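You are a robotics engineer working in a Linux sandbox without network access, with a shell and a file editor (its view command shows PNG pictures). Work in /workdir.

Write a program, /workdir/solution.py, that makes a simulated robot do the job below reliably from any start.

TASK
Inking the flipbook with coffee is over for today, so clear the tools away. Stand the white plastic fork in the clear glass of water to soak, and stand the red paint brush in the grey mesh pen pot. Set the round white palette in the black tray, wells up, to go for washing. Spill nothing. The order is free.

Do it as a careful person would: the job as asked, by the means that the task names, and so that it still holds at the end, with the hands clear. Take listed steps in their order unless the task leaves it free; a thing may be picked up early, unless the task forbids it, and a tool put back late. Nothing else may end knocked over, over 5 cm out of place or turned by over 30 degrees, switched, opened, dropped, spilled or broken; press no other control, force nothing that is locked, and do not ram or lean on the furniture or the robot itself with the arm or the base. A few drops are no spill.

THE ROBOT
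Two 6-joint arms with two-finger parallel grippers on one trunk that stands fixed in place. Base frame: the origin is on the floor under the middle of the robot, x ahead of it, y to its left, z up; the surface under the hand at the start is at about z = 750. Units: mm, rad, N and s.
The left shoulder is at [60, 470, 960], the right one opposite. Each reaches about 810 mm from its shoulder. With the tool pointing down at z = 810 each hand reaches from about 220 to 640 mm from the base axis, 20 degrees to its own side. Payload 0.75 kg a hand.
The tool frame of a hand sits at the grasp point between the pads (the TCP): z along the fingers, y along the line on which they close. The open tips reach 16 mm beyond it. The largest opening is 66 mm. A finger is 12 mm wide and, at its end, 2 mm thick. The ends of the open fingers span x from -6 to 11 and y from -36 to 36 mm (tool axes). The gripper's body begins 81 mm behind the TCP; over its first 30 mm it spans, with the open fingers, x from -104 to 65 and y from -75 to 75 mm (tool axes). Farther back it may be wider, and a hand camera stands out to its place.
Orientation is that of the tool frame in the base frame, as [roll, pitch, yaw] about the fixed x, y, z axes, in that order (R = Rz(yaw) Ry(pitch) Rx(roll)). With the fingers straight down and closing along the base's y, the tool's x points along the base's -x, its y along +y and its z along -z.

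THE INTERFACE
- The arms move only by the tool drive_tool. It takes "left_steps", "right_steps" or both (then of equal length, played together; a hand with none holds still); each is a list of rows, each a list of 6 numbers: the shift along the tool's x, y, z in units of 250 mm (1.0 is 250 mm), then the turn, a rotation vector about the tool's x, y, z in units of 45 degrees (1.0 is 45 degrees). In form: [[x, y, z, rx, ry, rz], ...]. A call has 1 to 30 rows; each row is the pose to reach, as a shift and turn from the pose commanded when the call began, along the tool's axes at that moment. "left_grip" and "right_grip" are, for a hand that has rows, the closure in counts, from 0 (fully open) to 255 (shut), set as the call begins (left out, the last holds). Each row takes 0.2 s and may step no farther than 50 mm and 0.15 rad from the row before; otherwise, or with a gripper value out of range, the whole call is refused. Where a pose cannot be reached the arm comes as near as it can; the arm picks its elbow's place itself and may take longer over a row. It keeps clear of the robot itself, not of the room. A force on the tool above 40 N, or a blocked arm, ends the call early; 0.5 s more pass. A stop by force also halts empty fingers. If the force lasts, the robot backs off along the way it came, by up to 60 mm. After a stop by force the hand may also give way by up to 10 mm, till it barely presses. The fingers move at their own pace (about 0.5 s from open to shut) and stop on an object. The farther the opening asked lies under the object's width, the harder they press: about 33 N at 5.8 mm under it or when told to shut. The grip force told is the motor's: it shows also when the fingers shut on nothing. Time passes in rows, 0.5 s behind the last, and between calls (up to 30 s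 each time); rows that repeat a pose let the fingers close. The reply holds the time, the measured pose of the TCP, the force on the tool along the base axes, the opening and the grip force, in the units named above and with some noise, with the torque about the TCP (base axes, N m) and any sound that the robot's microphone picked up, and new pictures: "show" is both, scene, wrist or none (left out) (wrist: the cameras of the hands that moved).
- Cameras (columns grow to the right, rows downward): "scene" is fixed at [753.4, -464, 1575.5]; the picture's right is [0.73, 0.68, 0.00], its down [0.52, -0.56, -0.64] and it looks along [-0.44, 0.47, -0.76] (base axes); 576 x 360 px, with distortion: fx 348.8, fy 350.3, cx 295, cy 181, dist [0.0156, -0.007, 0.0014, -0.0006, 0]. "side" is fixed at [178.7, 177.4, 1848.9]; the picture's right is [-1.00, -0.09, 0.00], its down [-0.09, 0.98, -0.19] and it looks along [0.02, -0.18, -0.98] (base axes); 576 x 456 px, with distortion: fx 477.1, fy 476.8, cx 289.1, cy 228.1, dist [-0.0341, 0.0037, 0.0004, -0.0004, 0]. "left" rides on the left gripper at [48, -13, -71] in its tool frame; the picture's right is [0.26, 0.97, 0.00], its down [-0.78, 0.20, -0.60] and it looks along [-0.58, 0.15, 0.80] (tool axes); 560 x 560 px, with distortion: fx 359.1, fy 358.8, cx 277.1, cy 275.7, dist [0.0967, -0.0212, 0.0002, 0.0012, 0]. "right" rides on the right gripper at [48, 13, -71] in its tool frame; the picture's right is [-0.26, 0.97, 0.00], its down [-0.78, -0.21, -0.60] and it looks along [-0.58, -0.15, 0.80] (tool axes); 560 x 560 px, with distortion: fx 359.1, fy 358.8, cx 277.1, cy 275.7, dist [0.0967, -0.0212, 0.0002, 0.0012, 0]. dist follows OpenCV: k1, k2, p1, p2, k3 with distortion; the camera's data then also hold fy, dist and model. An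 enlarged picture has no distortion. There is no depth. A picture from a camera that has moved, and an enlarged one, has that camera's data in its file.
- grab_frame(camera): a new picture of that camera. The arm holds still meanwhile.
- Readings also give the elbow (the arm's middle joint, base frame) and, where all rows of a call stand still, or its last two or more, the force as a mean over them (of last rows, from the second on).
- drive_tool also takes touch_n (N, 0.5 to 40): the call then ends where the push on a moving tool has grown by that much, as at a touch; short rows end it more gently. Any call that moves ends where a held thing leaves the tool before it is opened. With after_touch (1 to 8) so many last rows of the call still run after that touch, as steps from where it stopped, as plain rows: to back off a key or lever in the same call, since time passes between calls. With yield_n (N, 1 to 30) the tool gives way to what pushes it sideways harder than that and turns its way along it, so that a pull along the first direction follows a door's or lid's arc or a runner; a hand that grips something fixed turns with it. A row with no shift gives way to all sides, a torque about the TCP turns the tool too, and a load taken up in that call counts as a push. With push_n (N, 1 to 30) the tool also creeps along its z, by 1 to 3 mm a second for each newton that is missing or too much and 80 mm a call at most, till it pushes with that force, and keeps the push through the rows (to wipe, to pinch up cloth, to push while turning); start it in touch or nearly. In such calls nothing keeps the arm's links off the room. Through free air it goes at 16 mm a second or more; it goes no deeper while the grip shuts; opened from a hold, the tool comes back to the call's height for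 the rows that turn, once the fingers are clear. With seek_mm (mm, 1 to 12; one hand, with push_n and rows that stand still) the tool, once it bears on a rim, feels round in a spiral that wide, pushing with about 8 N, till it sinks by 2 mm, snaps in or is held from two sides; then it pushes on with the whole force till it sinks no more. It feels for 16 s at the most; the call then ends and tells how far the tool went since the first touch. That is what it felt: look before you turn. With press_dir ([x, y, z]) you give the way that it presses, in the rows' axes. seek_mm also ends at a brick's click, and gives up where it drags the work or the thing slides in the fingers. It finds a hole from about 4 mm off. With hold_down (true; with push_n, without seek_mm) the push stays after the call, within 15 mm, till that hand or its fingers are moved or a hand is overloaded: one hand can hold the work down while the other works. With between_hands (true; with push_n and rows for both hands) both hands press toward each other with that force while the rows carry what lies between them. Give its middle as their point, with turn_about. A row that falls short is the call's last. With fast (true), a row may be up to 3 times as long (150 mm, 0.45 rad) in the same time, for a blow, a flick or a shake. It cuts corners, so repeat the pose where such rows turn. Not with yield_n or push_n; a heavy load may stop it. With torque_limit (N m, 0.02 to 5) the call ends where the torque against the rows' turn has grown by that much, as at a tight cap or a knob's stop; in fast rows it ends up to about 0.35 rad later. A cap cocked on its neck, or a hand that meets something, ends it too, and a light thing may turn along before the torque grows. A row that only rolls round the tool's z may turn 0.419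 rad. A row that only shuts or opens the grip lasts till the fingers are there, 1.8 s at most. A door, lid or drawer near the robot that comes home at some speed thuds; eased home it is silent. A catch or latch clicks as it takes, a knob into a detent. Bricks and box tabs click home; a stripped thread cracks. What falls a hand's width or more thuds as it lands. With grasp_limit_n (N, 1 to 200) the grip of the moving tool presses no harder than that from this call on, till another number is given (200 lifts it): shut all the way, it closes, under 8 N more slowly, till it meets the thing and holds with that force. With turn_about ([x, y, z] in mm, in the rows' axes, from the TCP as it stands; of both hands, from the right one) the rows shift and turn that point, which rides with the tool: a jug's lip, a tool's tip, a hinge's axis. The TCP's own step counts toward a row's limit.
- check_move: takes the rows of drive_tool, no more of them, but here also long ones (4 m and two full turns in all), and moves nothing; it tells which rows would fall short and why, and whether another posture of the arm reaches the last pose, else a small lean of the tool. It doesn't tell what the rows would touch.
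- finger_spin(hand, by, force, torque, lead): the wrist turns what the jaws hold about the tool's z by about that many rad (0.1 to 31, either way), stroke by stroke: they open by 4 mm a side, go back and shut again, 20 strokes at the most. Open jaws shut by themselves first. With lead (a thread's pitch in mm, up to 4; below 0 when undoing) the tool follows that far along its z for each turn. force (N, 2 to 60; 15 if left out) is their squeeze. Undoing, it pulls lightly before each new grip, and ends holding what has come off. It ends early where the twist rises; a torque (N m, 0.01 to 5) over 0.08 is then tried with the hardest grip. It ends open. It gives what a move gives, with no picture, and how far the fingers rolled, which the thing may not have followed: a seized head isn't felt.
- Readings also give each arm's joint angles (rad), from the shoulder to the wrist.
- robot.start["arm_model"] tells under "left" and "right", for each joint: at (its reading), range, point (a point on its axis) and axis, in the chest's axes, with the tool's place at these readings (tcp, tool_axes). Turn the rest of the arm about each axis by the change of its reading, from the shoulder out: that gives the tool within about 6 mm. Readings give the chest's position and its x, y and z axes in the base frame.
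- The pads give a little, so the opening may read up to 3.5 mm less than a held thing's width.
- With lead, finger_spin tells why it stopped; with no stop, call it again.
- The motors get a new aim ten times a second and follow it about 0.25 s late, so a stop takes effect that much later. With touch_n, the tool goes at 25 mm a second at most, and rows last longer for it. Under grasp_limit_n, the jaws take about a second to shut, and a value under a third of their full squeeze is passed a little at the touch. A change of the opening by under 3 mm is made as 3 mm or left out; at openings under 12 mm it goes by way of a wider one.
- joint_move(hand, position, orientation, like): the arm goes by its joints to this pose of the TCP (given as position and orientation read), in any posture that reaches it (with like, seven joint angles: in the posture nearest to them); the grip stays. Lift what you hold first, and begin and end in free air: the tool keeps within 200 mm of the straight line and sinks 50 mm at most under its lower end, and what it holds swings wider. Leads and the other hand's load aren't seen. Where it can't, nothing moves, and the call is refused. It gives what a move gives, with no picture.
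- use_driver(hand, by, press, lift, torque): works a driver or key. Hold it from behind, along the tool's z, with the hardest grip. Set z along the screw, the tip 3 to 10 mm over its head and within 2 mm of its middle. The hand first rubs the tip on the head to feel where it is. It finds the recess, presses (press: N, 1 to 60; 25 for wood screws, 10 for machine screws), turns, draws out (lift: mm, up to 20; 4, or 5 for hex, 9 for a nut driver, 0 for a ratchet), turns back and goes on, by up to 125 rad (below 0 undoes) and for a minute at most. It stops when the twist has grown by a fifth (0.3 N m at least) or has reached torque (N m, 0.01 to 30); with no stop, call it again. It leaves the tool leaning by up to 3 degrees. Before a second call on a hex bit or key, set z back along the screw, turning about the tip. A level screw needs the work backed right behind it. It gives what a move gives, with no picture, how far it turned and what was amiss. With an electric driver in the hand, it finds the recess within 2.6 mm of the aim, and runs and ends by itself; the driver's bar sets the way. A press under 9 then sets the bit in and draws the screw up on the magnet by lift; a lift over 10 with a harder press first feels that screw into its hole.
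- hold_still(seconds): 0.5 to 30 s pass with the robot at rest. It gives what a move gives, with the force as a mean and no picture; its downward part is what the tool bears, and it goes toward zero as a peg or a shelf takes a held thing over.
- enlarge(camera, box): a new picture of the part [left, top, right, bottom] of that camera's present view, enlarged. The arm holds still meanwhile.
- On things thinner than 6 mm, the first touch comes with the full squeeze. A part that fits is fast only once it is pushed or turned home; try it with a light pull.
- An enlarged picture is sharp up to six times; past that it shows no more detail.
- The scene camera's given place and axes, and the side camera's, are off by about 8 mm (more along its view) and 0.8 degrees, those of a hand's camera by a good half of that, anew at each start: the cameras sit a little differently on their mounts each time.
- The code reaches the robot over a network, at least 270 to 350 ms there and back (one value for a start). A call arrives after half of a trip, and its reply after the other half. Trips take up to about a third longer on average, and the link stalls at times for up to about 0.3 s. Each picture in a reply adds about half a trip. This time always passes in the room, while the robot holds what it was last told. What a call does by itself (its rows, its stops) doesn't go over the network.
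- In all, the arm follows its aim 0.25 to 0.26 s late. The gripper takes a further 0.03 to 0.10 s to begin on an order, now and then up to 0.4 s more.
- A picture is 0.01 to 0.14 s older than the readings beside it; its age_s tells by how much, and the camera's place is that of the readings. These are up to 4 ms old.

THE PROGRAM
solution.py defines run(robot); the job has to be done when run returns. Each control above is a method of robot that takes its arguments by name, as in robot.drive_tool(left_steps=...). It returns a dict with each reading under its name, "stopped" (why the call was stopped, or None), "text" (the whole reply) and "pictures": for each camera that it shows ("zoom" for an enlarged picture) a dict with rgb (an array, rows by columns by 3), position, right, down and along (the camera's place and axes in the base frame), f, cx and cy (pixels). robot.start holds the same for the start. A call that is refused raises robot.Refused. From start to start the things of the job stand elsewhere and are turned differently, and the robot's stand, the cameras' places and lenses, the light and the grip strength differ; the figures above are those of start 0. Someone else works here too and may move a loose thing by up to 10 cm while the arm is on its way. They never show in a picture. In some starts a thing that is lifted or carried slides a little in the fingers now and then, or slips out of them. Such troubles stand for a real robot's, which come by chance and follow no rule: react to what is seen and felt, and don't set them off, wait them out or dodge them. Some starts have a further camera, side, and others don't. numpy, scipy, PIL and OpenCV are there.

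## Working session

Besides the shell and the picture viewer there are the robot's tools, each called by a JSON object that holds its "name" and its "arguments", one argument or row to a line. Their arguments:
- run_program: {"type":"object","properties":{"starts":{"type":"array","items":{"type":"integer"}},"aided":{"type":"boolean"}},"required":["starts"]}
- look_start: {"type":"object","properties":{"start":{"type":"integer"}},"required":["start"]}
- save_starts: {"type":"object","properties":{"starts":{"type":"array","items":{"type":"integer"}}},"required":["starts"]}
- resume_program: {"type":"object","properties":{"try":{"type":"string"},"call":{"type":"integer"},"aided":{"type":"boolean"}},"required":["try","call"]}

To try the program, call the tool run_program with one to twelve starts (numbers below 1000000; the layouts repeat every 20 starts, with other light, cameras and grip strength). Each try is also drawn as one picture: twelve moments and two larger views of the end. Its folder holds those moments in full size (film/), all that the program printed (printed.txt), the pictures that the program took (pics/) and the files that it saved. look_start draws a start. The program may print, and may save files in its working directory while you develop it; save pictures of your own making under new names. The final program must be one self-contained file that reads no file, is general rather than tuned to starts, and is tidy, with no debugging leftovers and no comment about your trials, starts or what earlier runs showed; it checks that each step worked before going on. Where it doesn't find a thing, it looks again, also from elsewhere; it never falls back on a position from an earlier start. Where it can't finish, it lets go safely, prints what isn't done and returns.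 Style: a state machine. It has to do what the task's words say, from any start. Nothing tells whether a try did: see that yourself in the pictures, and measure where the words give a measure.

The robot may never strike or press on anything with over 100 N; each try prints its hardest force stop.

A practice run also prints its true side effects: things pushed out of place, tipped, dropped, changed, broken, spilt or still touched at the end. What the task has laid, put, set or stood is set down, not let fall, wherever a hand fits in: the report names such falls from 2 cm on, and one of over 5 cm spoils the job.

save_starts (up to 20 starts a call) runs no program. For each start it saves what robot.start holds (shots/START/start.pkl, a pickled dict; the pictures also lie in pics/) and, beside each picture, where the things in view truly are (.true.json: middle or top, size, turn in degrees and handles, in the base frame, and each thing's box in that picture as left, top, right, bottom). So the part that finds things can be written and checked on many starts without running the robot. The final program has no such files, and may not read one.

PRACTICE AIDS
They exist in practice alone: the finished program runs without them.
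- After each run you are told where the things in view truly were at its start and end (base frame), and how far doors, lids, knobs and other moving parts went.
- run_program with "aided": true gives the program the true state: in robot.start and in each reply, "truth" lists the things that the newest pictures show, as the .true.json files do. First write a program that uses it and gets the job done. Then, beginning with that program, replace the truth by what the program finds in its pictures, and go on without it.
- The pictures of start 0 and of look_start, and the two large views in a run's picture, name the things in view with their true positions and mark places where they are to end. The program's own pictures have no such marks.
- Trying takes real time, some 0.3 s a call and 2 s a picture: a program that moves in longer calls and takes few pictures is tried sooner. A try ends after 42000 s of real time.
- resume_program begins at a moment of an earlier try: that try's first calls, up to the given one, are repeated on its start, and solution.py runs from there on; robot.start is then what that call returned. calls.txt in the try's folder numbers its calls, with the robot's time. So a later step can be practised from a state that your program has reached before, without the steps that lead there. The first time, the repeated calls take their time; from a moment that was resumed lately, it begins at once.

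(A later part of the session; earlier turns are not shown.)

```bash
cd /workdir && cat src/30_plan.py
```

```text
# ---------------------------------------------------------------- the desk and the plans

Stick = namedtuple("Stick", "half grips widths opening")
STICKS = {"fork": Stick(76.0, (122.0, 112.0, 130.0), (EMPTY, 16.0), 34.0),
          "brush": Stick(92.5, (124.0, 130.0, 118.0), (4.0, 9.0), 30.0)}
HOMES = {"fork": "glass", "brush": "pot", "palette": "tray"}
POSTS = {"pot": (42.0, 99.0), "glass": (41.0, 93.0), "jug": (33.0, 81.0), "palette": (80.0, 14.0)}
AREA = np.array([[200.0, -470.0], [740.0, 500.0]])
SPOTS = grid(*AREA, 20.0)
CUP_FLOOR = 8.0
TRAY_FLOOR = 4.0
TRAY_INSIDE = np.array([165.0, 120.0])
COMPASS = np.radians(np.arange(0.0, 360.0, 10.0))


class Desk:
    """Where the things are. A stick's yaw points to the end that goes down into its cup."""

    def __init__(self):
        self.places, self.yaws, self.standing = {}, {}, {}
        self.paper = np.zeros((0, 3))
        self.explored = False

    def solids(self):
        """Everything as upright blocks around a line on the table: (name, one end, other end, radius, top)."""
        yield "platform", (-223, -900), (-223, 900), 400.0, TABLE + 84
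        yield "wall", (1190, -900), (1190, 900), 400.0, 3000.0
        if not self.explored and len(self.places) < len(SHAPES):
            yield "whatever is not found yet", (450, -900), (450, 900), 400.0, TABLE + 100
        for name, place in self.places.items():
            along, across = heading(self.yaws[name]), heading(self.yaws[name] + np.pi / 2)
            if name in POSTS:
                yield name, place, place + 0.1 * along, POSTS[name][0], TABLE + POSTS[name][1]
            if name == "jug":
                yield name, place, place + 46 * along, 16.0, TABLE + 72
            if name in STICKS:
                yield name, place - STICKS[name].half * along, place + STICKS[name].half * along, 7.0, TABLE + 10
            if name == "tray":
                corners = place + (np.array([[1, 1], [1, -1], [-1, -1], [-1, 1]]) * (TRAY_INSIDE + 4)) @ [along, across]
                for start, end in zip(corners, np.roll(corners, 1, axis=0)):
                    yield name, start, end, 4.0, TABLE + 66
        for name, (foot, top) in self.standing.items():
            points = np.linspace(foot, top, 6)[3:] + self.places[HOMES[name]]
            for start, end in zip(points, points[1:]):
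                yield name, start, end, 16.0, end[2] + 6

    def outside_tray(self, points):
        """How far points lie outside the tray's inner walls, as seen from above."""
        if "tray" not in self.places:
            return np.full(points.shape[:-1], np.inf)
        return (np.abs((points - self.places["tray"]) @ about(2, self.yaws["tray"]))[..., :2] - TRAY_INSIDE).max(-1)

    def clearance(self, points, ignore=(), most=70.0):
        """How far a set of points (or each of many sets) keeps from the solids."""
        spots, heights = (points[..., 0] + 1j * points[..., 1]).astype(np.complex64), points[..., 2].astype(np.float32)
        lowest = heights.reshape(-1, heights.shape[-1]).min(0, initial=np.inf)
        clear = np.full(heights.shape[:-1], most)
        for name, start, end, radius, top in self.solids():
            low = lowest < top + most
            if name not in ignore and low.any():
                start, line = complex(*start[:2]), complex(*end[:2]) - complex(*start[:2])
                along = (spots[..., low] - start) * (1 / line)
                out = np.abs(along - np.clip(along.real, 0, 1)) * abs(line) - radius
                over = heights[..., low] - float(top)
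                clear = np.minimum(clear, np.where(np.minimum(out, over) > 0, np.hypot(out, over), np.maximum(out, over)).min(-1))
        return clear


def cost_of(desk, arm, places, axes, points, ignore=(), margin=0.0, near=None):
    """What speaks against each pose: little room in the joints or around the points, and the way from `near`."""
    q, room = arm.solve(places, axes)
    cost, able = np.full(room.shape, np.inf), room > 0
    if able.any():
        clear = desk.clearance(arm.body(q[able], points), ignore) - margin
        cost[able] = np.where(clear > 1, np.exp((10 - np.maximum(clear, 0)) / 8), np.inf)
    way = 0.0 if near is None else 0.15 * np.linalg.norm(q - near, axis=-1)
    return cost + np.exp(-np.maximum(room, 0) / 0.1) + way


def cheapest(cost):
    return np.unravel_index(cost.argmin(), cost.shape)


class Hold:
    """A way to have a thing between the fingers; `points` outline the thing in the tool frame."""

    def __init__(self, name, pitch, opening, widths, points, fault):
        self.name, self.pitch, self.opening, self.widths, self.points, self.fault = name, pitch, opening, widths, points, fault

    def at_thing(self, desk, twist):
        return self.on_table(desk.places[self.name], desk.yaws[self.name], twist)

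    def pick(self, desk, arm):
        """The cost of the best way to take the thing, and the hand's twist against the thing for it."""
        places, axes = self.at_thing(desk, self.TWISTS)
        cost = cost_of(desk, arm, places, axes, arm.hand(self.opening), [self.name]) + self.TWIST_COSTS + self.fault
        cost[arm.solve(places + 35 * UP, axes)[1] < -0.08] = np.inf
        return cost.min(), self.TWISTS[cost.argmin()]

    def costs(self, desk, arm, middles, near=None):
        """The cost of having the thing in hand on the table, for each place of its middle and each yaw."""
        places, axes = self.on_table(middles[:, None], COMPASS)
        cost = cost_of(desk, arm, places, axes, arm.hand(self.opening, self.points), [self.name], 3.0, near)
        return np.where(arm.solve(places + 35 * UP, axes)[1] < -0.08, np.inf, cost)


class StickHold(Hold):
    """A stick between the pads, with a length ahead of the camera: of its lower end, or of its upper if reversed."""

    TWISTS = np.radians([0.0, -8.0, 8.0, -15.0, 15.0])
    TWIST_COSTS = 14 * np.abs(TWISTS)
    LIFT = 0.0

    def __init__(self, name, pitch, length, reverse=0.0):
        stick = STICKS[name]
        self.length, self.reverse = length, reverse
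        self.way = np.array([-np.cos(pitch), 0.0, np.sin(pitch)])
        self.pad = np.array([4.5, 0.0, (tip_depth(pitch) - 3.5 - 4.5 * np.sin(pitch)) / np.cos(pitch)])
        self.tip = self.pad + length * self.way
        fault = (np.degrees(pitch) - 14) ** 2 / 700 + min(abs(length - stick.grips[0]) / 25, 0.6)
        widths = stick.widths if length in stick.grips and not reverse else (EMPTY, 24.0)
        super().__init__(name, pitch, stick.opening, widths, np.linspace(self.tip, self.tip - 2 * stick.half * self.way, 13), fault)

    def on_table(self, place, yaw, twist=0.0):
        """The hand's pose with the stick lying at this place and yaw, and the fingertips on the table."""
        axes = hand_axes(yaw + self.reverse + twist, self.pitch)
        pad = place + (STICKS[self.name].half - self.length) * heading(yaw + self.reverse)
        return (pad - axes @ self.pad) * [1, 1, 0] + (TABLE + tip_depth(self.pitch)) * UP, axes

    def in_cup(self, cup, yaw, lean):
        """The hand's pose with the stick leaning through the middle of the cup, its tip on the floor."""
        axes = hand_axes(yaw, self.pitch + lean - np.pi / 2)
        tip = cup + 46 * np.tan(lean)[:, None] * heading(yaw) + CUP_FLOOR * UP
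        return tip - axes @ self.tip, axes

    @staticmethod
    def way_out(axes):
        """The move that takes the open fingers off a stick in its cup."""
        return 12 * UP - 45 * axes[..., 2]

    def at_rest(self, yaw):
        """Foot and top of the stick, from the middle of its cup's base, once it has sunk against the rim."""
        foot = 30 * heading(yaw) + CUP_FLOOR * UP
        return foot, foot + 2 * STICKS[self.name].half * unit(88 * UP - 66 * heading(yaw))

    def drop(self, desk, arm, near=None, loose=False):
        """The cost of the best way to stand the stick in its cup, and the hand's pose for it.

        Steep is best, above all for a loose stick: it then goes in even if it has swung to hang straight down.
        """
        cup = HOMES[self.name]
        yaws, leans = combinations(COMPASS, np.radians([12, 18] if loose else [18, 25]))
        places, axes = self.in_cup(desk.places[cup], yaws, leans)
        cost = cost_of(desk, arm, places, axes, arm.hand(self.opening), [self.name], 3.0, near) + 4 * (leans - leans[0])
        for shift in (60 * UP, 125 * UP, self.way_out(axes)):
            cost += cost_of(desk, arm, places + shift, axes, arm.hand(self.opening), [self.name]) / 3
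        tops = desk.places[cup] + np.array([self.at_rest(yaw)[1] for yaw in yaws])
        for other in {"glass", "pot"} & set(desk.places) - {cup}:
            cost += np.exp((60 - np.linalg.norm((tops - desk.places[other])[:, :2], axis=1)) / 35)
        cost += np.exp(-np.maximum(desk.outside_tray(tops), -20) / 35) / 2
        return cost.min(), (places[cost.argmin()], axes[cost.argmin()])


class PaletteHold(Hold):
    """The palette's ring of wells between the fingers, with its middle to one side of the tool."""

    RING = 59.0
    TWISTS = COMPASS
    TWIST_COSTS = 0.0
    LIFT = 3.0

    def __init__(self, pitch, side, cant=0.0):
        self.frame = about(0, cant) @ hand_axes(0.0, pitch)
        self.middle = np.array([12 * np.sin(pitch) - 5 * np.cos(pitch), self.RING * side + 10 * np.sin(cant),
                                -tip_depth(pitch) - 33 * abs(np.sin(cant))])
        flat = np.vstack([80 * heading(COMPASS), 40 * heading(COMPASS[::3])]) + self.middle + 3 * UP
        fault = (np.degrees(pitch) / 40) ** 2 + 12 * abs(cant)
        super().__init__("palette", pitch, WIDE_OPEN, (35.0, 47.0), flat @ self.frame, fault)

    def on_table(self, place, yaw, twist=0.0):
        """The hand's pose with the palette's middle at this place, and the fingertips on the table."""
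        spin = about(2, yaw + twist)
        return place - spin @ self.middle, spin @ self.frame

    def drop(self, desk, arm, near=None):
        """The cost of the best way to set the palette in the tray, and the hand's pose for it."""
        offsets = np.array([(along, across, 0.0) for along in (-50, -25, 0, 25, 50) for across in (-14, 0, 14)])
        middles = desk.places["tray"] + offsets @ about(2, desk.yaws["tray"]).T
        cost = self.costs(desk, arm, middles, near)
        places, axes = self.on_table(middles[:, None], COMPASS)
        cost[arm.solve(places + 110 * UP, axes)[1] < -0.12] = np.inf
        spot, yaw = cheapest(cost)
        return cost.min(), (places[spot, yaw] + TRAY_FLOOR * UP, axes[yaw])


Plan = namedtuple("Plan", "cost arm hold twist relay")
NO_PLAN = Plan(25.0, None, None, None, False)


def holds(name, relay=False):
    """The holds from which a thing can be put in its place; for a relay, all by which it can be lifted."""
    if name == "palette":
        return [PaletteHold(pitch, side, cant) for cant in np.radians([0, -6, 6]) for pitch in np.radians([22, -20, 30, 37, 12, 0, -12, -28])
                for side in (-1, 1)]
    if relay:
        return [StickHold(name, pitch, length, reverse) for pitch in np.radians([-36, -24, -12, 0, 12, 24, 36])
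                for length in (115.0, 90.0, 65.0, 45.0) for reverse in (0.0, np.pi)]
    return [StickHold(name, pitch, length) for pitch in np.radians([-20, -12, -4, 4, 12, 20, 28, 36])
            for length in STICKS[name].grips]


def picks(desk, arms, name, relay=False):
    """All ways to take a thing, the cheapest first, each with its joint angles."""
    ways = []
    for arm in arms:
        for hold in holds(name, relay):
            cost, twist = hold.pick(desk, arm)
            if np.isfinite(cost):
                ways.append((Plan(cost, arm, hold, twist, relay), arm.solve(*hold.at_thing(desk, twist))[0]))
    return sorted(ways, key=lambda way: way[0].cost)


def onward_costs(desk, arms, name, origin):
    """Free spots on the table, and the cost of bringing a thing there from an origin and on to its place."""
    spots = grid((270.0, -330.0), (640.0, 220.0), 28.0)
    need = 85.0 if name == "palette" else 45.0
    spots = spots[(desk.clearance(spots[:, None], [name], need) >= need) & (desk.outside_tray(spots) > 0)]
    onward = np.full((len(spots), len(COMPASS)), NO_PLAN.cost)
    usual = holds(name)[:16] if name == "palette" else [StickHold(name, np.radians(16), STICKS[name].grips[0])]
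    for arm in arms:
        for hold in usual:
            drop = hold.drop(desk, arm)[0] + hold.fault
            if drop < 6.0:
                onward = np.minimum(onward, hold.costs(desk, arm, spots) + drop)
    if name == "palette":
        onward = onward.min(1, keepdims=True)
    on_paper = np.linalg.norm(spots[:, None] - desk.paper, axis=-1).min(1, initial=np.inf) < 105.0
    return spots, onward + (np.linalg.norm(spots - origin, axis=1) / 300 + 4.0 * on_paper)[:, None]


def set_aside(desk, arm, hold, spots, onward, near):
    """The cost of the best way to lay a held thing on the table again, and the hand's pose for it."""
    cost = hold.costs(desk, arm, spots, near) + onward
    if not cost.size:
        return np.inf, None
    spot, yaw = cheapest(cost)
    return cost.min(), hold.on_table(spots[spot], COMPASS[yaw])


def plan_job(desk, arms, name):
    """The best plan for a thing: straight to its place, or else by way of a spot where it is easier to take."""
    best = NO_PLAN
    for plan, q in picks(desk, arms, name):
        if plan.cost < best.cost:
            best = min(best, plan._replace(cost=plan.cost + plan.hold.drop(desk, plan.arm, q)[0]), key=lambda p: p.cost)
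    if best.cost > 5.0:
        spots, onward = onward_costs(desk, arms, name, desk.places[name])
        for plan, q in picks(desk, arms, name, relay=True)[:8]:
            cost = plan.cost + 1.5 + set_aside(desk, plan.arm, plan.hold, spots, onward, q)[0]
            best = min(best, plan._replace(cost=cost), key=lambda p: p.cost)
    return best


def route(desk, arm, place, axes, level=False):
    """Three paths of joint angles to a pose: up, across and down, no higher than needed.

    With `level`, the hand turns only about the vertical.
    """
    def upright(start, axes, height):
        places = np.linspace(start, np.append(start[:2], max(start[2], height)), 6)
        return arm.solve(np.vstack([start, arm.within_reach(places[1:], axes)]), axes)[0]

    for height in np.arange(min(arm.place[2], place[2]), 1100.0, 20.0).tolist() + [1100.0]:
        up, down = upright(arm.place, arm.axes, height), upright(place, axes, height)[::-1]
        across = np.linspace(up[-1], down[0], 40)
        if level:
            places, frames = arm.kin.pose(across)
            spins = frames @ axes.T
            frames = about(2, np.arctan2(spins[:, 1, 0] - spins[:, 0, 1], spins[:, 0, 0] + spins[:, 1, 1])) @ axes
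            places[:, 2] = np.linspace(places[0, 2], places[-1, 2], len(places))
            across = arm.solve(arm.within_reach(places, frames), frames)[0]
        body = arm.body(across, arm.outline)
        if min(desk.clearance(body).min(), body[..., 2].min() - TABLE) > 24.0:
            break
    return up, across, down


def viewpoint(desk, arm, target, sight, distance, near, avoid=()):
    """The cost of the best pose with the target on a line of sight (origin and way in the tool frame), and that pose.

    Poses like those to avoid cost more.
    """
    axes = hand_axes(*combinations(COMPASS[::2], np.radians(np.arange(-60, 41, 12)), np.radians([-30, -15, 0, 15, 30])))
    axes = axes[(axes @ sight[1])[:, 2] < -0.55]
    rays = axes @ sight[1]
    places = target - distance * rays - axes @ sight[0]
    cost = cost_of(desk, arm, places, axes, arm.outline, (), 25.0, near) + 12 * (1 + rays[:, 2])
    for place, frame in avoid:
        cost += 3 * np.exp(-np.linalg.norm(places - place, axis=1) / 90) + 4 * np.exp(-np.linalg.norm(axes - frame, axis=(1, 2)) / 1.3)
    cost[places[:, 2] > 1100.0] = np.inf
    return cost.min(), (places[cost.argmin()], axes[cost.argmin()])
```

```bash
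cd /workdir && cat src/40_eyes.py
```

```text
# ---------------------------------------------------------------- finding the things

class Eyes:
    """Takes the pictures and keeps the desk up to date. `sure` names what a hand's camera has seen from near by."""

    def __init__(self, robot, arms, desk):
        self.robot, self.arms, self.desk = robot, arms, desk
        self.errors = {camera: {} for camera in ("scene", "side") if camera in robot.start["pictures"]}
        self.reports = {camera: {} for camera in self.errors}
        self.shapes = dict(SHAPES)
        self.sure, self.lost = set(), set()
        self.unseen = np.ones(len(SPOTS))
        self.mounts = {arm: View.of(robot.start["pictures"][arm.side]).moved(-arm.place).moved(spin=arm.axes.T) for arm in arms}

    def lose(self, name):
        """Note that a thing may have fallen or rolled to anywhere."""
        self.sure.discard(name)
        self.lost.add(name)
        self.unseen[:] = 1.0
        if name == "fork":
            self.shapes[name] = FALLEN_FORK

    def in_hand(self, arm):
        """A new view from a hand, in its tool frame."""
        view, mount = View.of(self.robot.grab_frame(camera=arm.side)["pictures"][arm.side]), self.mounts[arm]
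        return View(view.rgb, view.seen, view.lens, mount.position, mount.axes)

    def set_mount(self, arm):
        """Correct the place of a hand's camera by the fingers in its picture. Returns whether they were clear enough."""
        shift, match = fit_mount(self.in_hand(arm), arm.width)
        if match > 0.5:
            self.mounts[arm] = self.mounts[arm].moved(shift)
        return match > 0.5

    def window(self, arm, opening):
        """The hand's camera in the tool frame, with the fingers and their load masked."""
        view = self.mounts[arm].moved()
        for finger in hand_parts(arm.side, opening)[:2]:
            view.hide(finger, 2.0)
        for points in arm.load:
            view.hide(points, 12.0)
        return view

    def sight(self, arm):
        """The line of sight short of the fingertips, in the tool frame, with the most free view around it."""
        view = self.window(arm, arm.width if arm.load else WIDE_OPEN)
        room = cv2.distanceTransform(np.pad(view.seen, 1), cv2.DIST_L2, 5)[:int(0.36 * len(view.seen))]
        row, column = np.unravel_index(room.argmax(), room.shape)
        return view.position, unit(view.axes @ np.linalg.solve(view.lens, [column, row, 1.0]))

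    def wrist(self, arm):
        """A new view of the room from a hand."""
        view = self.in_hand(arm).moved(arm.place, arm.axes)
        view.seen &= self.window(arm, arm.width).seen
        return view

    def fixed(self, low=AREA[0], high=AREA[1]):
        """Enlarged views of a part of the table from the cameras in the room, with the arms masked."""
        corners = np.array([(x, y, z) for x in (low[0], high[0]) for y in (low[1], high[1]) for z in (TABLE, TABLE + 100)])
        views = {}
        for camera in self.errors:
            whole = View.of(self.robot.start["pictures"][camera])
            size = np.array(whole.seen.shape[::-1])
            pixels = np.clip(whole.pixels(corners), 0, size)
            first, span = pixels.min(0), np.ptp(pixels, axis=0)
            if span.min() < 20:
                continue
            counts = np.ceil(span / size * 1.05 / (whole.lens[0, 0] / np.linalg.norm(corners.mean(0) - whole.position)) * 0.8)
            counts = np.clip(counts, 1, 2).astype(int)
            tile = span * np.where(counts > 1, 0.56, 1.0)
            starts = [first + (span - tile) * step for step in np.ndindex(*counts)]
            views[camera] = View.joined([self.enlarged(camera, start, start + tile) for start in starts])
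            for arm in self.arms:
                elbow, wrist = arm.kin.links(arm.q)[:2]
                views[camera].hide(np.array([arm.kin.shoulder, elbow]), 65.0)
                views[camera].hide(np.array([elbow, wrist]), 55.0)
                for part in hand_parts(arm.side, arm.width) + arm.load:
                    views[camera].hide(carried(part, arm.place, arm.axes), 15.0)
        return views

    def enlarged(self, camera, first, last):
        return self.robot.enlarge(camera=camera, box=[int(edge) for edge in (*first, *last)])["pictures"]["zoom"]

    def error(self, camera, name):
        """By how much a camera in the room misplaces a thing."""
        known = self.errors.get(camera)
        return known.get(name, np.mean(list(known.values()), axis=0)) if known else np.zeros(3)

    def prepared(self, camera, view, name):
        """A view set right for one thing, with the solid things in its way masked."""
        view = view.moved(-self.error(camera, name))
        for other in ("pot", "jug") + ("palette",) * (name in POSTS):
            if other != name and other in self.desk.places:
                radius, height = POSTS[other]
                base = self.desk.places[other] + radius * heading(COMPASS)
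                view.hide(np.vstack([base, base + height * UP]), 0.0)
        return view

    def crowded(self, name, spot):
        """Whether a thing at this spot would stand inside another."""
        return name in POSTS and any(
            np.linalg.norm(self.desk.places[other][:2] - spot) < POSTS[name][0] + POSTS[other][0] - 30
            for other in set(POSTS) & set(self.desk.places) - {name})

    def judge(self, name, views, spot, reach):
        """How much the views speak for a thing being near a spot, and the best match in each."""
        shape = self.shapes[name]
        sights = {camera: sight for camera, view in views.items() if (sight := shape.fit(view, spot, reach))}
        worth = sum(max(shape.worth(sight), -0.1) * (2 if camera in SIDES else 1) for camera, sight in sights.items())
        return worth if any(map(shape.clear, sights.values())) else min(worth, 0.0), sights

    def find(self, name, views):
        """The matches for a thing in the views: where it was, or else where it may have got to."""
        shape, old = self.shapes[name], self.desk.places.get(name)
        needed, area = 0.0, AREA
        if old is not None:
            worth, sights = self.judge(name, views, old[:2], 80.0 if name == "brush" else 35.0)
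            if worth > 0:
                return sights
            if any(sight.share > 0.75 and self.near(camera, views[camera], old) for camera, sight in sights.items()):
                self.sure.discard(name)
                self.lost.add(name)
            if name not in self.lost:
                needed, area = 0.25, np.clip(old[:2] + [[-130], [130]], *AREA + [[-30], [30]])
        spots = [np.array([sight.x, sight.y]) for view in views.values() for sight in shape.search(view, *area)
                 if sight.match > 0.85 * shape.least * max(sight.share, 0.7)]
        reach = 20.0 if all(self.errors.values()) else 40.0
        verdicts = [self.judge(name, views, spot, reach) for spot in spots if not self.crowded(name, spot)]
        worth, sights = max(verdicts, key=lambda verdict: verdict[0], default=(0.0, {}))
        return sights if worth > needed else {}

    def locate(self, name, views):
        """Bring a thing's place up to date. Returns whether a hand's camera saw it well."""
        views = {camera: self.prepared(camera, view, name) for camera, view in views.items()}
        sights = {camera: sight for camera, sight in self.find(name, views).items() if self.shapes[name].clear(sight)}
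        places = {camera: np.array([sight.x, sight.y, TABLE]) for camera, sight in sights.items()}
        for camera in set(places) & set(self.reports):
            self.reports[camera][name] = places[camera] + self.error(camera, name)
        near = [camera for camera, sight in sights.items()
                if self.near(camera, views[camera], places[camera]) and (name not in STICKS or sight.share > 0.9)]
        old = self.desk.places.get(name)
        rough = [camera for camera in sights if camera not in SIDES or old is None or name in self.lost]
        stayed = any(np.linalg.norm(place - old) < (10.0 if name in self.errors.get(camera, ()) else 20.0 if camera in SIDES else 45.0)
                     for camera, place in places.items() if old is not None)
        if not near and (stayed or not rough):
            return False
        best = max(near or rough, key=sights.get)
        self.desk.places[name], self.desk.yaws[name] = places[best], sights[best].yaw
        self.sure.discard(name)
        if near:
            self.sure.add(name)
            self.lost.discard(name)
            for camera, reports in self.reports.items():
                error = reports.pop(name, np.inf) - places[best]
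                if np.linalg.norm(error) < 60.0:
                    self.errors[camera][name] = error
        return bool(near)

    @staticmethod
    def near(camera, view, place):
        """Whether a view is a hand's, and close and steep enough to place a thing within about a centimetre."""
        return camera in SIDES and np.sum((view.position - place) ** 2) / (view.position[2] - TABLE) < 620.0

    def update(self, views, names):
        """Locate these things. Returns those that a hand's camera saw well."""
        around = SPOTS[:, None] + 45 * heading(COMPASS[::6]) + np.arange(6)[:, None] % 2 * 90 * UP
        for view in views.values():
            steep = unit(view.position - SPOTS)[:, 2] > 0.5
            self.unseen[steep & np.isfinite(view.sample(view.seen, around)).all(1)] *= 0.3
        return {name for name in names if self.locate(name, views)}

    def hiding_place(self, name):
        """The next patch of table to search: one that was little seen, and near where the thing was."""
        last = self.desk.places.get(name, SPOTS.mean(0))
        patches = np.linalg.norm(SPOTS[:, None] - SPOTS, axis=-1) < 90.0
        best = (patches @ (self.unseen * np.exp(-np.linalg.norm(SPOTS - last, axis=1) / 250))).argmax()
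        self.unseen[patches[best]] *= 0.4
        return SPOTS[best]

    def find_paper(self, views):
        """Note the light patches on the table that are none of the known things."""
        light = np.fmin.reduce([view.sample(whites(view.rgb), SPOTS) for view in views.values()])
        self.desk.paper = SPOTS[(light > np.nanmedian(light) + 1.0) & (self.desk.clearance(SPOTS[:, None]) > 30.0)]

    def unmoved(self, name, reach):
        """Whether the cameras in the room leave a thing where it is thought to be."""
        place = self.desk.places[name][:2]
        self.locate(name, self.fixed(place - reach, place + reach))
        return name in self.sure

    def pinpoint(self, name, view, reach):
        """Line a thing up from just above it; a stick only across its length. Returns whether it is still within reach."""
        shape, place, yaw = self.shapes[name], self.desk.places[name], self.desk.yaws[name]
        sight = shape.fit(view, place[:2], reach + 2, (-3.0, 0.0, 3.0, 6.0), yaw if name in STICKS else None)
        if not sight or not shape.clear(sight, 0.22):
            return False
        shift = np.array([sight.x, sight.y, TABLE]) - place
        if np.linalg.norm(shift) > reach:
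            return False
        if name in STICKS:
            shift -= shift @ heading(sight.yaw) * heading(sight.yaw)
        self.desk.places[name], self.desk.yaws[name] = place + shift, sight.yaw
        return True

    def standing(self, name, view):
        """Foot and top of a stick that this view shows leaning in its cup, from the middle of the cup's base; or None."""
        cue, contrast, flank, first, last = STREAKS[name]
        cup = self.desk.places[HOMES[name]]
        lean, bend, low, high = combinations(
            np.radians(np.arange(0, 360, 4)), np.radians(np.arange(-60, 61, 10)), (20.0, 27.0, 34.0), (29.0, 35.0, 41.0))
        feet = CUP_FLOOR * UP - low[:, None] * heading(lean + bend)
        ways = unit(POSTS[HOMES[name]][1] * UP + high[:, None] * heading(lean) - feet)
        points = cup + np.linspace(feet + first * ways, feet + last * ways, 16)
        across = flank * unit(np.cross(ways, points - view.position))
        layer = cue(cv2.GaussianBlur(view.rgb, (0, 0), 1.0))
        above = view.sample(layer, points) - np.fmax(view.sample(layer, points + across), view.sample(layer, points - across))
        scores = np.clip(np.nan_to_num(above) / contrast, 0, 1).mean(0)
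        best = scores.argmax()
        return (feet[best], feet[best] + 2 * STICKS[name].half * ways[best]) if scores[best] > 0.62 else None
```

```bash
cd /workdir && cat src/50_job.py
```

```text
# ---------------------------------------------------------------- the job

class Job:
    """The state machine. Each state is a method that returns the next one."""

    ATTEMPTS = 12
    MISHAPS = 40
    HOVER = 32.0

    def __init__(self, robot):
        self.arms = [Arm(robot, side) for side in SIDES]
        self.desk = Desk()
        self.eyes = Eyes(robot, self.arms, self.desk)
        self.done, self.unchecked = set(), set()
        self.attempts = dict.fromkeys(HOMES, 0)
        self.looks = {name: [] for name in SHAPES}
        self.arm = self.arms[1]
        self.plan = self.goal = self.origin = None
        self.calibrated = False
        self.failed = []

    def run(self):
        state = self.survey
        while state and len(self.failed) < self.MISHAPS + 8:
            try:
                state = state()
            except (Trouble, self.arm.robot.Refused) as trouble:
                print(f"In '{state.__name__}': {trouble}.")
                self.failed.append(state)
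                state = self.recover
        self.report()

    # ------------------------------------------------------------ states

    def survey(self):
        """Get the arms out of the way and look over the whole table."""
        self.park(*self.arms)
        views = self.eyes.fixed()
        self.eyes.update(views, self.lying())
        self.eyes.find_paper(views)
        return self.choose if self.calibrated else self.calibrate

    def calibrate(self):
        """Learn where each hand's camera sits, and by the palette's outline how far each arm is off its readings."""
        for arm in self.arms:
            for yaw in (0.0, -0.4, 0.4):
                self.travel(arm, np.array([310.0, 0.9 * arm.kin.shoulder[1], 1080.0]), hand_axes(yaw, np.radians(50)))
                if self.eyes.set_mount(arm):
                    break
        for _ in range(3):
            sights = [sight for arm in self.arms[::-1] for sight in self.palette_sights(arm)]
            if not sights:
                break
            errors, middle, misfit = fit_errors(sights, self.desk.places["palette"][:2])
            if misfit < 4.0:
                for arm, own in zip(self.arms, errors):
                    arm.kin, self.eyes.mounts[arm] = corrected(arm.model, self.eyes.mounts[arm], own)
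                self.desk.places["palette"] = np.append(middle, TABLE)
                break
        self.calibrated = True
        return self.choose

    def choose(self):
        """Make sure of where everything is, then take on the easiest of the open jobs."""
        if self.unsure():
            return self.search
        self.desk.explored = True
        if {"palette", "tray"} <= self.eyes.sure and self.in_tray():
            self.done.add("palette")
        names = [name for name in self.open_jobs() if {name, HOMES[name]} <= self.eyes.sure]
        if not names:
            return self.review if self.unchecked else self.finish
        plans = {name: plan_job(self.desk, self.arms, name) for name in names}
        name = min(plans, key=lambda name: plans[name].cost - 1.5 * (name == "palette" and plans[name].hold is not None))
        self.attempts[name] += 1
        if plans[name].hold is None:
            self.attempts[name] += 3
            self.eyes.sure -= {name, HOMES[name]}
            return self.choose
        self.plan = plans[name]
        return self.approach

    def search(self):
        """Look for a thing: where it is thought to be, all over from the room's cameras, and where little was seen."""
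        name = self.unsure()[0]
        looks = self.looks[name]
        if len(looks) % 4 == 1:
            self.survey()
        if name in self.desk.places and (not looks or len(looks) % 2):
            self.look(self.arms, self.desk.places[name], 380.0 if name == "tray" else 290.0, looks)
        else:
            self.look(self.arms, self.eyes.hiding_place(name), 380.0, looks)
        if name in STICKS and name not in self.eyes.sure and len(looks) == 2 and self.in_place(name):
            self.done.add(name)
        for other in self.eyes.sure | self.done:
            self.looks[other].clear()
        return self.choose

    def approach(self):
        """Look at the thing from above, then come down to just over it and line up."""
        arm, hold, name = self.plan.arm, self.plan.hold, self.plan.hold.name
        before = self.desk.places[name]
        near = arm.solve(*hold.at_thing(self.desk, self.plan.twist))[0]
        if name not in self.look([arm], before, 250.0, [], near)[1]:
            self.eyes.sure.discard(name)
        cost, twist = hold.pick(self.desk, arm)
        if self.unsure() or np.linalg.norm(self.desk.places[name] - before) > 12.0 or not np.isfinite(cost):
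            return self.choose
        arm.grip(hold.opening)
        place, axes = hold.at_thing(self.desk, twist)
        self.travel(arm, arm.within_reach(place + 75 * UP, axes), axes)
        for _ in range(4):
            if not self.eyes.pinpoint(name, self.eyes.wrist(arm), 34.0 if self.plan.relay else 20.0):
                raise Trouble(f"the {name} is not under the hand")
            place, axes = hold.at_thing(self.desk, twist)
            if np.linalg.norm(place + self.HOVER * UP - arm.place) < 8.0:
                break
            arm.glide(arm.within_reach(np.append(place[:2], arm.place[2]), axes), axes)
            arm.settle(place + self.HOVER * UP, axes, 10.0)
        self.goal = place, axes
        return self.grasp

    def grasp(self):
        """Feel for the table, shut the fingers and lift."""
        arm, hold = self.plan.arm, self.plan.hold
        place, axes = self.goal
        self.unchecked = set(self.done)
        rise = arm.touch_down(place, axes)
        if rise is None or hold.name == "palette" and rise > 9.0:
            raise Trouble("the fingers did not come down on the table")
        arm.glide(place + (rise + hold.LIFT) * UP, axes, free=False)
        arm.grip(0.0)
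        self.check_grip()
        arm.load, self.origin = (hold.points,), self.desk.places.pop(hold.name)
        arm.glide(place + self.HOVER * UP, axes, 5.0)
        self.check_grip()
        if self.plan.relay:
            return self.lay_aside
        return self.carry_palette if hold.name == "palette" else self.carry_stick

    def carry_stick(self):
        """Bring the stick over its cup, and make sure that the cup is still there."""
        arm, hold, cup = self.plan.arm, self.plan.hold, HOMES[self.plan.hold.name]
        looks = []
        for _ in range(4):
            if cup not in self.eyes.sure:
                self.look([arm], self.desk.places[cup] + 50 * UP, 280.0, looks)
            loose = arm.width < LOOSE
            cost, (place, axes) = hold.drop(self.desk, arm, arm.q, loose)
            if cup in self.eyes.sure and np.isfinite(cost):
                self.travel(arm, place + 120 * UP, axes)
                arm.settle(place + 120 * UP, axes)
                self.check_grip()
                if self.eyes.unmoved(cup, 160.0) and loose == (arm.width < LOOSE):
                    self.goal = place, axes
                    return self.stand
        raise Trouble(f"found no way into the {cup}")

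    def stand(self):
        """Lower the stick until it stands on the cup's floor, let go and draw back."""
        arm, hold, cup = self.plan.arm, self.plan.hold, HOMES[self.plan.hold.name]
        place, axes = self.goal
        arm.glide(place + 25 * UP, axes, 8.0)
        if not self.eyes.unmoved(cup, 160.0):
            arm.glide(place + 120 * UP, axes, 8.0)
            raise Trouble(f"the {cup} is not under the hand")
        place = place + (arm.touch_down(place, axes, 13.0, 2.0) or 0.0) * UP
        arm.glide(place, axes, free=False)
        arm.grip(hold.opening)
        arm.load = ()
        self.desk.standing[hold.name] = hold.at_rest(np.arctan2(-axes[0, 1], axes[1, 1]))
        arm.glide(place + hold.way_out(axes), axes, 8.0)
        return self.check

    def carry_palette(self):
        """Bring the palette over the tray, level all the way, and make sure that the tray is still there."""
        arm, hold = self.plan.arm, self.plan.hold
        cost, (place, axes) = hold.drop(self.desk, arm, arm.q)
        if not np.isfinite(cost):
            raise Trouble("found no way into the tray")
        self.travel(arm, arm.within_reach(place + 95 * UP, axes), axes)
        self.check_grip()
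        if not self.eyes.unmoved("tray", 290.0):
            raise Trouble("the tray is not under the hand")
        self.goal = place, axes
        return self.set_down

    def lay_aside(self):
        """Carry what is in the hand to the free spot from which its job is easiest."""
        arm, hold = self.plan.arm, self.plan.hold
        cost, pose = set_aside(self.desk, arm, hold, *onward_costs(self.desk, self.arms, hold.name, self.origin), arm.q)
        self.goal = pose if np.isfinite(cost) else hold.on_table(self.origin, self.desk.yaws[hold.name], self.plan.twist)
        self.travel(arm, self.goal[0] + self.HOVER * UP, self.goal[1])
        return self.set_down

    def set_down(self):
        """Lower what is in the hand until it rests, let go and lift the hand."""
        arm, hold = self.plan.arm, self.plan.hold
        place, axes = self.goal
        place = place + hold.LIFT * UP
        place = place + (arm.touch_down(place, axes) or 0.0) * UP
        arm.glide(place, axes, free=False)
        self.release()
        arm.glide(place + self.HOVER * UP, axes, 6.0)
        return self.check if hold.name == "palette" and self.in_tray() else self.choose

    def check(self):
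        """See whether the thing has ended up where it belongs."""
        name = self.plan.hold.name
        if self.in_place(name):
            self.done.add(name)
        else:
            print(f"The {name} is not in the {HOMES[name]}.")
        return self.choose

    def review(self):
        """See whether what was put away earlier is still in its place."""
        name = self.unchecked.pop()
        if not self.in_place(name):
            self.done.discard(name)
        return self.choose

    def recover(self):
        """Lay down what is still held; else open the hand and lift it clear."""
        arm = self.arm
        stuck = self.failed[-1] == self.set_down or self.failed[-3:] == [self.lay_aside] * 3
        if arm.load and arm.width > EMPTY and not stuck:
            return self.lay_aside
        if arm.load:
            self.release()
            self.eyes.lose(self.plan.hold.name)
        elif self.failed[-1] in (self.approach, self.grasp):
            arm.grip(self.plan.hold.opening)
            self.eyes.lose(self.plan.hold.name)
        if arm.place[2] < TABLE + 60:
            arm.glide(arm.within_reach(arm.place + 35 * UP, arm.axes), step=8.0)
        return self.choose if self.calibrated else self.survey

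    def finish(self):
        self.park(*self.arms)

    # ------------------------------------------------------------ helpers

    def open_jobs(self):
        return [name for name in HOMES
                if name not in self.done and self.attempts[name] < self.ATTEMPTS and len(self.failed) < self.MISHAPS]

    def lying(self):
        """The things that should be on the table or in the tray."""
        held = [self.plan.hold.name] if self.arm.load else []
        return [name for name in SHAPES if name not in held and name not in self.desk.standing]

    def unsure(self):
        """What has to be looked for before the work goes on."""
        jobs = self.open_jobs()
        needed = jobs + [HOMES[job] for job in jobs]
        limits = {name: 20 if name in needed else 2 if name in self.desk.places else 8 for name in SHAPES}
        return [name for name in SHAPES if jobs and name not in self.eyes.sure | self.done and len(self.looks[name]) < limits[name]]

    def check_grip(self):
        low, high = self.plan.hold.widths
        if not low < self.plan.arm.width < high:
            raise Trouble(f"the {self.plan.hold.name} is not held well")

    def release(self):
        """Open the hand, and note where what it held should be now."""
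        arm, hold = self.plan.arm, self.plan.hold
        arm.grip(hold.opening)
        points = carried(hold.points, arm.place, arm.axes)
        self.desk.places[hold.name] = np.append(points[:, :2].mean(0), TABLE)
        if hold.name in STICKS:
            self.desk.yaws[hold.name] = np.arctan2(*(points[0] - points[-1])[1::-1]) + hold.reverse
        self.eyes.sure.discard(hold.name)
        arm.load = ()

    def travel(self, arm, place, axes):
        self.arm = arm
        for path in route(self.desk, arm, place, axes, level=bool(arm.load) and self.plan.hold.name == "palette"):
            arm.swing(path, 0.08 if arm.load else 0.11)

    def park(self, *arms):
        for arm in arms:
            place = np.array([260.0, arm.kin.shoulder[1], 1080.0])
            if np.linalg.norm(arm.place - place) > 30.0:
                self.travel(arm, place, hand_axes(0.0))

    def aim(self, arms, target, distance, looks, near=None):
        """Bring the camera of the best suited of these arms to bear on a target, from a pose that is added to `looks`."""
        arm = self.arm if self.arm in arms else arms[0]
        for distance in distance * np.array([1.0, 1.2, 0.85, 1.5]):
            poses = {arm: viewpoint(self.desk, arm, target, self.eyes.sight(arm), distance, arm.q if near is None else near, looks)
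                     for arm in arms}
            best = min(poses, key=lambda arm: poses[arm][0])
            if np.isfinite(poses[best][0]):
                arm = best
                self.park(*(other for other in self.arms if other is not arm))
                self.travel(arm, *poses[arm][1])
                break
        if not arm.load and arm.width < WIDE_OPEN - 5:
            arm.grip(WIDE_OPEN)
        looks.append((arm.place, arm.axes))
        return arm

    def look(self, arms, target, distance, looks, near=None):
        """Look at a spot from a hand. Returns the view and what it showed well."""
        arm = self.aim(arms, target, distance, looks, near)
        view = self.eyes.wrist(arm)
        return view, self.eyes.update({arm.side: view}, self.lying())

    def palette_sights(self, arm):
        """Four views of the palette from this hand, turned differently each time."""
        sights, looks = [], []
        while len(sights) < 4 and len(looks) < (8 if sights else 18):
            known = "palette" in self.desk.places and (sights or len(looks) < 3 or len(looks) % 2)
            self.aim([arm], self.desk.places["palette"] if known else self.eyes.hiding_place("palette"), 320.0, looks)
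            view = self.eyes.wrist(arm)
            for sight in SHAPES["palette"].search(view, *AREA)[:1]:
                outline = palette_outline(view, np.array([sight.x, sight.y]))
                if sight.match > 0.7 * SHAPES["palette"].least:
                    self.desk.places["palette"], self.desk.yaws["palette"] = np.array([sight.x, sight.y, TABLE]), 0.0
                    if len(outline) > 70:
                        sights.append((arm, arm.q, view.moved(-arm.place).moved(spin=arm.axes.T), outline))
        return sights

    def in_tray(self):
        return self.desk.outside_tray(self.desk.places["palette"]) < -65.0

    def in_place(self, name):
        """Whether a thing is seen where it belongs, looking up to three times from different sides."""
        home, looks = HOMES[name], []
        while len(looks) < 3 and home in self.desk.places:
            target = self.desk.places[name] if name == "palette" else self.desk.places[home] + 50 * UP
            view, seen = self.look(self.arms, target, 270.0, looks)
            if name in STICKS and (line := self.eyes.standing(name, view)):
                self.desk.standing[name] = line
                self.desk.places.pop(name, None)
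                return True
            if name in seen:
                return name == "palette" and self.in_tray()
        self.desk.standing.pop(name, None)
        self.eyes.lose(name)
        return False

    def report(self):
        for name in HOMES:
            print(f"The {name} is in the {HOMES[name]}." if name in self.done else f"Not done: the {name} is not in the {HOMES[name]}.")


def run(robot):
    Job(robot).run()
```

```bash
cd /workdir && cat dev/wrap.py dev/lg.sh; ls runs; ls runs/023
```

```text
# ================================================================ DEV WRAPPER
import pickle, time, traceback, functools, sys, builtins
np.set_printoptions(precision=1, suppress=True, linewidth=200)
_NAMES = {'stained plastic fork': 'fork', 'rinsing glass': 'glass', 'paint palette': 'palette', 'card tray': 'tray', 'paint brush': 'brush', 'pen pot': 'pot', 'small coffee jug': 'jug'}
_D = dict(truth={}, t=0.0, n=0, events=[], last=None, job=None)
_NOSIDE = True
_LOG = open('log.txt', 'w')
def _say(*a):
    print('%6.1f #%d' % (_D['t'], _D['n']), *a, file=_LOG, flush=True)
def print(*a, **k):
    builtins.print(*a, **k)
    if 'file' not in k: _say('!!', *a)
def _truth(reply):
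    for t in reply.get('truth') or []:
        n = _NAMES.get(t['name'])
        if n and 'centre' in t:
            o = _D['truth'].get(n); j = _D['job']
            held = j and j.plan and j.plan.arm and j.plan.arm.load and j.plan.hold.name == n
            if o and not held and np.linalg.norm(np.subtract(o['centre'], t['centre'])) > 6:
                _say('   TRUTH', n, o['centre'], '@%.0f' % o['t'], '->', t['centre'], 'yaw', t['yaw'], 'tilt', t['tilt'])
            _D['truth'][n] = dict(t, t=_D['t'])
class _Robot:
    def __init__(s, robot): s._r = robot; s.start = robot.start; s.Refused = robot.Refused; _truth(robot.start)
    def __getattr__(s, k):
        def call(**kw):
            r = getattr(s._r, k)(**kw); _D['n'] += 1; _D['t'] = r.get('time', _D['t']); _D['last'] = r; _truth(r)
            _D['pics'] = _D.get('pics', 0) + len(r.get('pictures') or ())
            if k == 'drive_tool':
                side = 'left' if 'left_steps' in kw else 'right'; _D['F'] = np.array(r[side + '_ft_force'])
                if r['stopped'] or r.get('sound'): _say('   STOP', r['stopped'], r.get('sound'), r[side + '_position'], _D['F'], 'w', r[side + '_width'])
            return r
        return call
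def _err(name, desk):
    t = _D['truth'].get(name)
    if not t or name not in desk.places: return name + '?'
    e = desk.places[name][:2] - t['centre'][:2]
    y = '/%.0f' % ((np.degrees(desk.yaws[name]) - t['yaw'] - 180 * (name == 'fork') + 180) % 360 - 180) if name in STICKS else ''
    return '%s(%.0f,%.0f%s)' % (name[:3], e[0], e[1], y)
def _pack(v):
    return (np.clip(v.rgb, 0, 255).astype(np.uint8), v.seen.copy(), v.lens, v.position, v.axes)
def _event(kind, **k):
    j = _D['job']
    _D['events'].append(dict(kind=kind, t=_D['t'], n=_D['n'], truth=dict(_D['truth']), places=dict(j.desk.places), yaws=dict(j.desk.yaws), **k))
def _wrap(cls, name):
    def deco(f):
        old = getattr(cls, name)
        setattr(cls, name, functools.wraps(old)(lambda *a, **k: f(old, *a, **k)))
    return deco
for _n in [n for n in vars(Job) if n in 'survey calibrate choose search approach grasp carry_stick stand carry_palette lay_aside set_down check review recover finish'.split()]:
    @_wrap(Job, _n)
    def _(old, j):
        n = old.__name__; p = j.plan; x = ''
        if n == 'search': x = j.unsure()[0]
        if n in ('approach', 'grasp'): x = '%s %s cost %.1f pitch %.0f twist %.0f relay %s L%s' % (p.hold.name, p.arm.side, p.cost, np.degrees(p.hold.pitch), np.degrees(p.twist), p.relay, getattr(p.hold, 'length', ''))
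        if n in ('stand', 'set_down', 'carry_stick', 'carry_palette', 'lay_aside'): x = 'w %.1f' % p.arm.width; _inhand(j, n)
        if n != 'choose': _say(n.upper(), x)
        return old(j)
def _inhand(j, tag):
    a, h = j.plan.arm, j.plan.hold
    if not _D['aided']: return
    t = _D['truth'].get(h.name)
    if tag == 'stand' and abs(a.width - 11) > 2 and h.name == 'fork': v = j.eyes.in_hand(a); _event('inhand', tag=tag, name=h.name, side=a.side, view=_pack(v), points=h.points, q=a.q, place=a.place, axes=a.axes, pitch=h.pitch, length=getattr(h, 'length', 0), width=a.width)
    P = carried(h.points, a.place, a.axes); d = unit(P[0] - P[-1])
    _say('   inhand', tag, h.name, 'true-model', (t['centre'] - P.mean(0)), 'tilt', t['tilt'], 'model %.0f' % np.degrees(np.arcsin(abs(d[2]))) if h.name in STICKS else '', 'yaw', t['yaw'], 'age %.0f' % (_D['t'] - t['t']))
@_wrap(Eyes, 'update')
def _(old, e, views, names):
    _event('update', arms={a.side: (a.place, a.axes, a.q, bool(a.load)) for a in e.arms}, lost=set(e.lost), views={c: _pack(v) for c, v in views.items()}, names=list(names), sure=set(e.sure), errors={c: dict(v) for c, v in e.errors.items()}, reports={c: dict(v) for c, v in e.reports.items()}, standing=dict(e.desk.standing))
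    before = dict(e.desk.places); t = time.process_time(); r = old(e, views, names)
    _say('   see', '+'.join(c[:2] for c in views), ' '.join(_err(n, e.desk) + '*' * (n in r) for n in e.desk.places if before.get(n) is not e.desk.places[n]), 'unsure', ','.join(n[:3] for n in SHAPES if n not in e.sure), 'cpu %.1f' % (time.process_time() - t))
    return r
@_wrap(Eyes, 'wrist')
def _(old, e, arm):
    _D['view'] = old(e, arm); return _D['view']
@_wrap(Eyes, 'pinpoint')
def _(old, e, name, view, reach):
    b = e.desk.places[name]; y = e.desk.yaws[name]; r = old(e, name, view, reach)
    _event('pinpoint', name=name, view=_pack(view), before=b, yaw=y, ok=r)
    _say('   pin', r, (e.desk.places[name] - b)[:2], _err(name, e.desk)); return r
@_wrap(Eyes, 'standing')
def _(old, e, name, view):
    r = old(e, name, view); _event('standing', name=name, view=_pack(view), ok=r)
    t = _D['truth'].get(name); _say('   standing', name, None if r is None else (e.desk.places[HOMES[name]] + (r[0] + r[1]) / 2), t and (t['centre'], t['tilt'])); return r
@_wrap(Arm, 'touch_down')
def _(old, a, place, axes, *k):
    r = old(a, place, axes, *k); _say('   touch dz', r if r is None else round(r, 1), 'xy', (a.place - place)[:2], 'F', _D['F']); return r
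@_wrap(Arm, 'grip')
def _(old, a, opening):
    if a.load and _D['job'].plan.hold.name in STICKS: _inhand(_D['job'], 'release')
    old(a, opening)
    if opening == 0: _say('   shut w', a.width); _inhand(_D['job'], 'shut')
@_wrap(Eyes, 'unmoved')
def _(old, e, name, reach):
    b = e.desk.places[name]; e.reports_before = {c: v.get(name) for c, v in e.reports.items()}
    r = old(e, name, reach)
    _say('   unmoved', name, r, _err(name, e.desk), [(c, (v[name] - e.error(c, name) - b)[:2]) for c, v in e.reports.items() if v.get(name) is not e.reports_before[c]]); return r
_fm = fit_mount
def fit_mount(view, opening):
    r = _fm(view, opening); _say('   mount', r[0], '%.2f' % r[1]); return r
_fit = fit_errors
def fit_errors(sights, middle):
    _event('calib', sights=[(s[0].side, s[1], _pack(s[2]), s[3]) for s in sights]); r = _fit(sights, middle)
    _say('   errors', [(e[3:6] * 2).round(1).tolist() for e in r[0]], 'max %.1f' % np.abs(np.delete(r[0], [3, 4, 5], 1)).max(), 'misfit %.1f' % r[2], [len(s[3]) for s in sights], r[1] - _D['truth']['palette']['centre'][:2] if 'palette' in _D['truth'] else r[1]); return r
def run(robot):
    _D['aided'] = 'truth' in robot.start
    r = _Robot(robot)
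    if _NOSIDE: r.start = dict(robot.start, pictures={k: v for k, v in robot.start['pictures'].items() if k != 'side'})
    _D['job'] = j = Job(r)
    try: j.run()
    except Exception: print(traceback.format_exc()[-900:])
    _say('END', 'pics', _D['pics'], 'cpu %.0f' % time.process_time())
    pickle.dump(_D['events'], open('events.pkl', 'wb'))
#!/bin/bash
# usage: lg.sh RUN [pattern]
for d in /workdir/runs/$1*; do echo "== $(basename $d)"; grep -E "${2:-errors|unmoved|pin |touch|shut w|inhand (carry|stand|set|lay|rel)|TRUTH|GRASP|END|!!|STOP}" $d/log.txt | grep -v "is in the" | sed -e 's/ #[0-9]* */ /' -e 's/true-model//' -e 's/array//g' -e 's/  */ /g' -e 's/relay False//' -e 's/age 0//' -e 's/; the commanded pose is now the measured one//' | cut -c1-${3:-130}; done
003_start4
004_start4
005_start4
006_start24
007_start4
008_start4
009_start4
010_start0
010_start1
010_start10
010_start2
010_start3
010_start5
010_start6
010_start7
010_start8
010_start9
011_start4
012_start2
013_start1
013_start2
013_start3
013_start5
014_start19
014_start32
014_start33
014_start5
015_start0
015_start4
015_start6
015_start7
016_start15
016_start5
016_start8
016_start9
017_start15
017_start8
017_start9
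018_start0
018_start15
018_start4
018_start8
019_start0
019_start4
019_start7
019_start9
020_start41
020_start45
020_start46
020_start50
020_start53
020_start58
021_start42
021_start43
021_start47
021_start48
021_start51
021_start52
021_start54
021_start56
021_start57
021_start59
022_start60
022_start64
022_start65
022_start69
022_start70
022_start72
022_start73
022_start74
022_start75
022_start78
023_start65
023_start73
023_start74
023_start85
023_start92
023_start94ls: cannot access 'runs/023': No such file or directory
```

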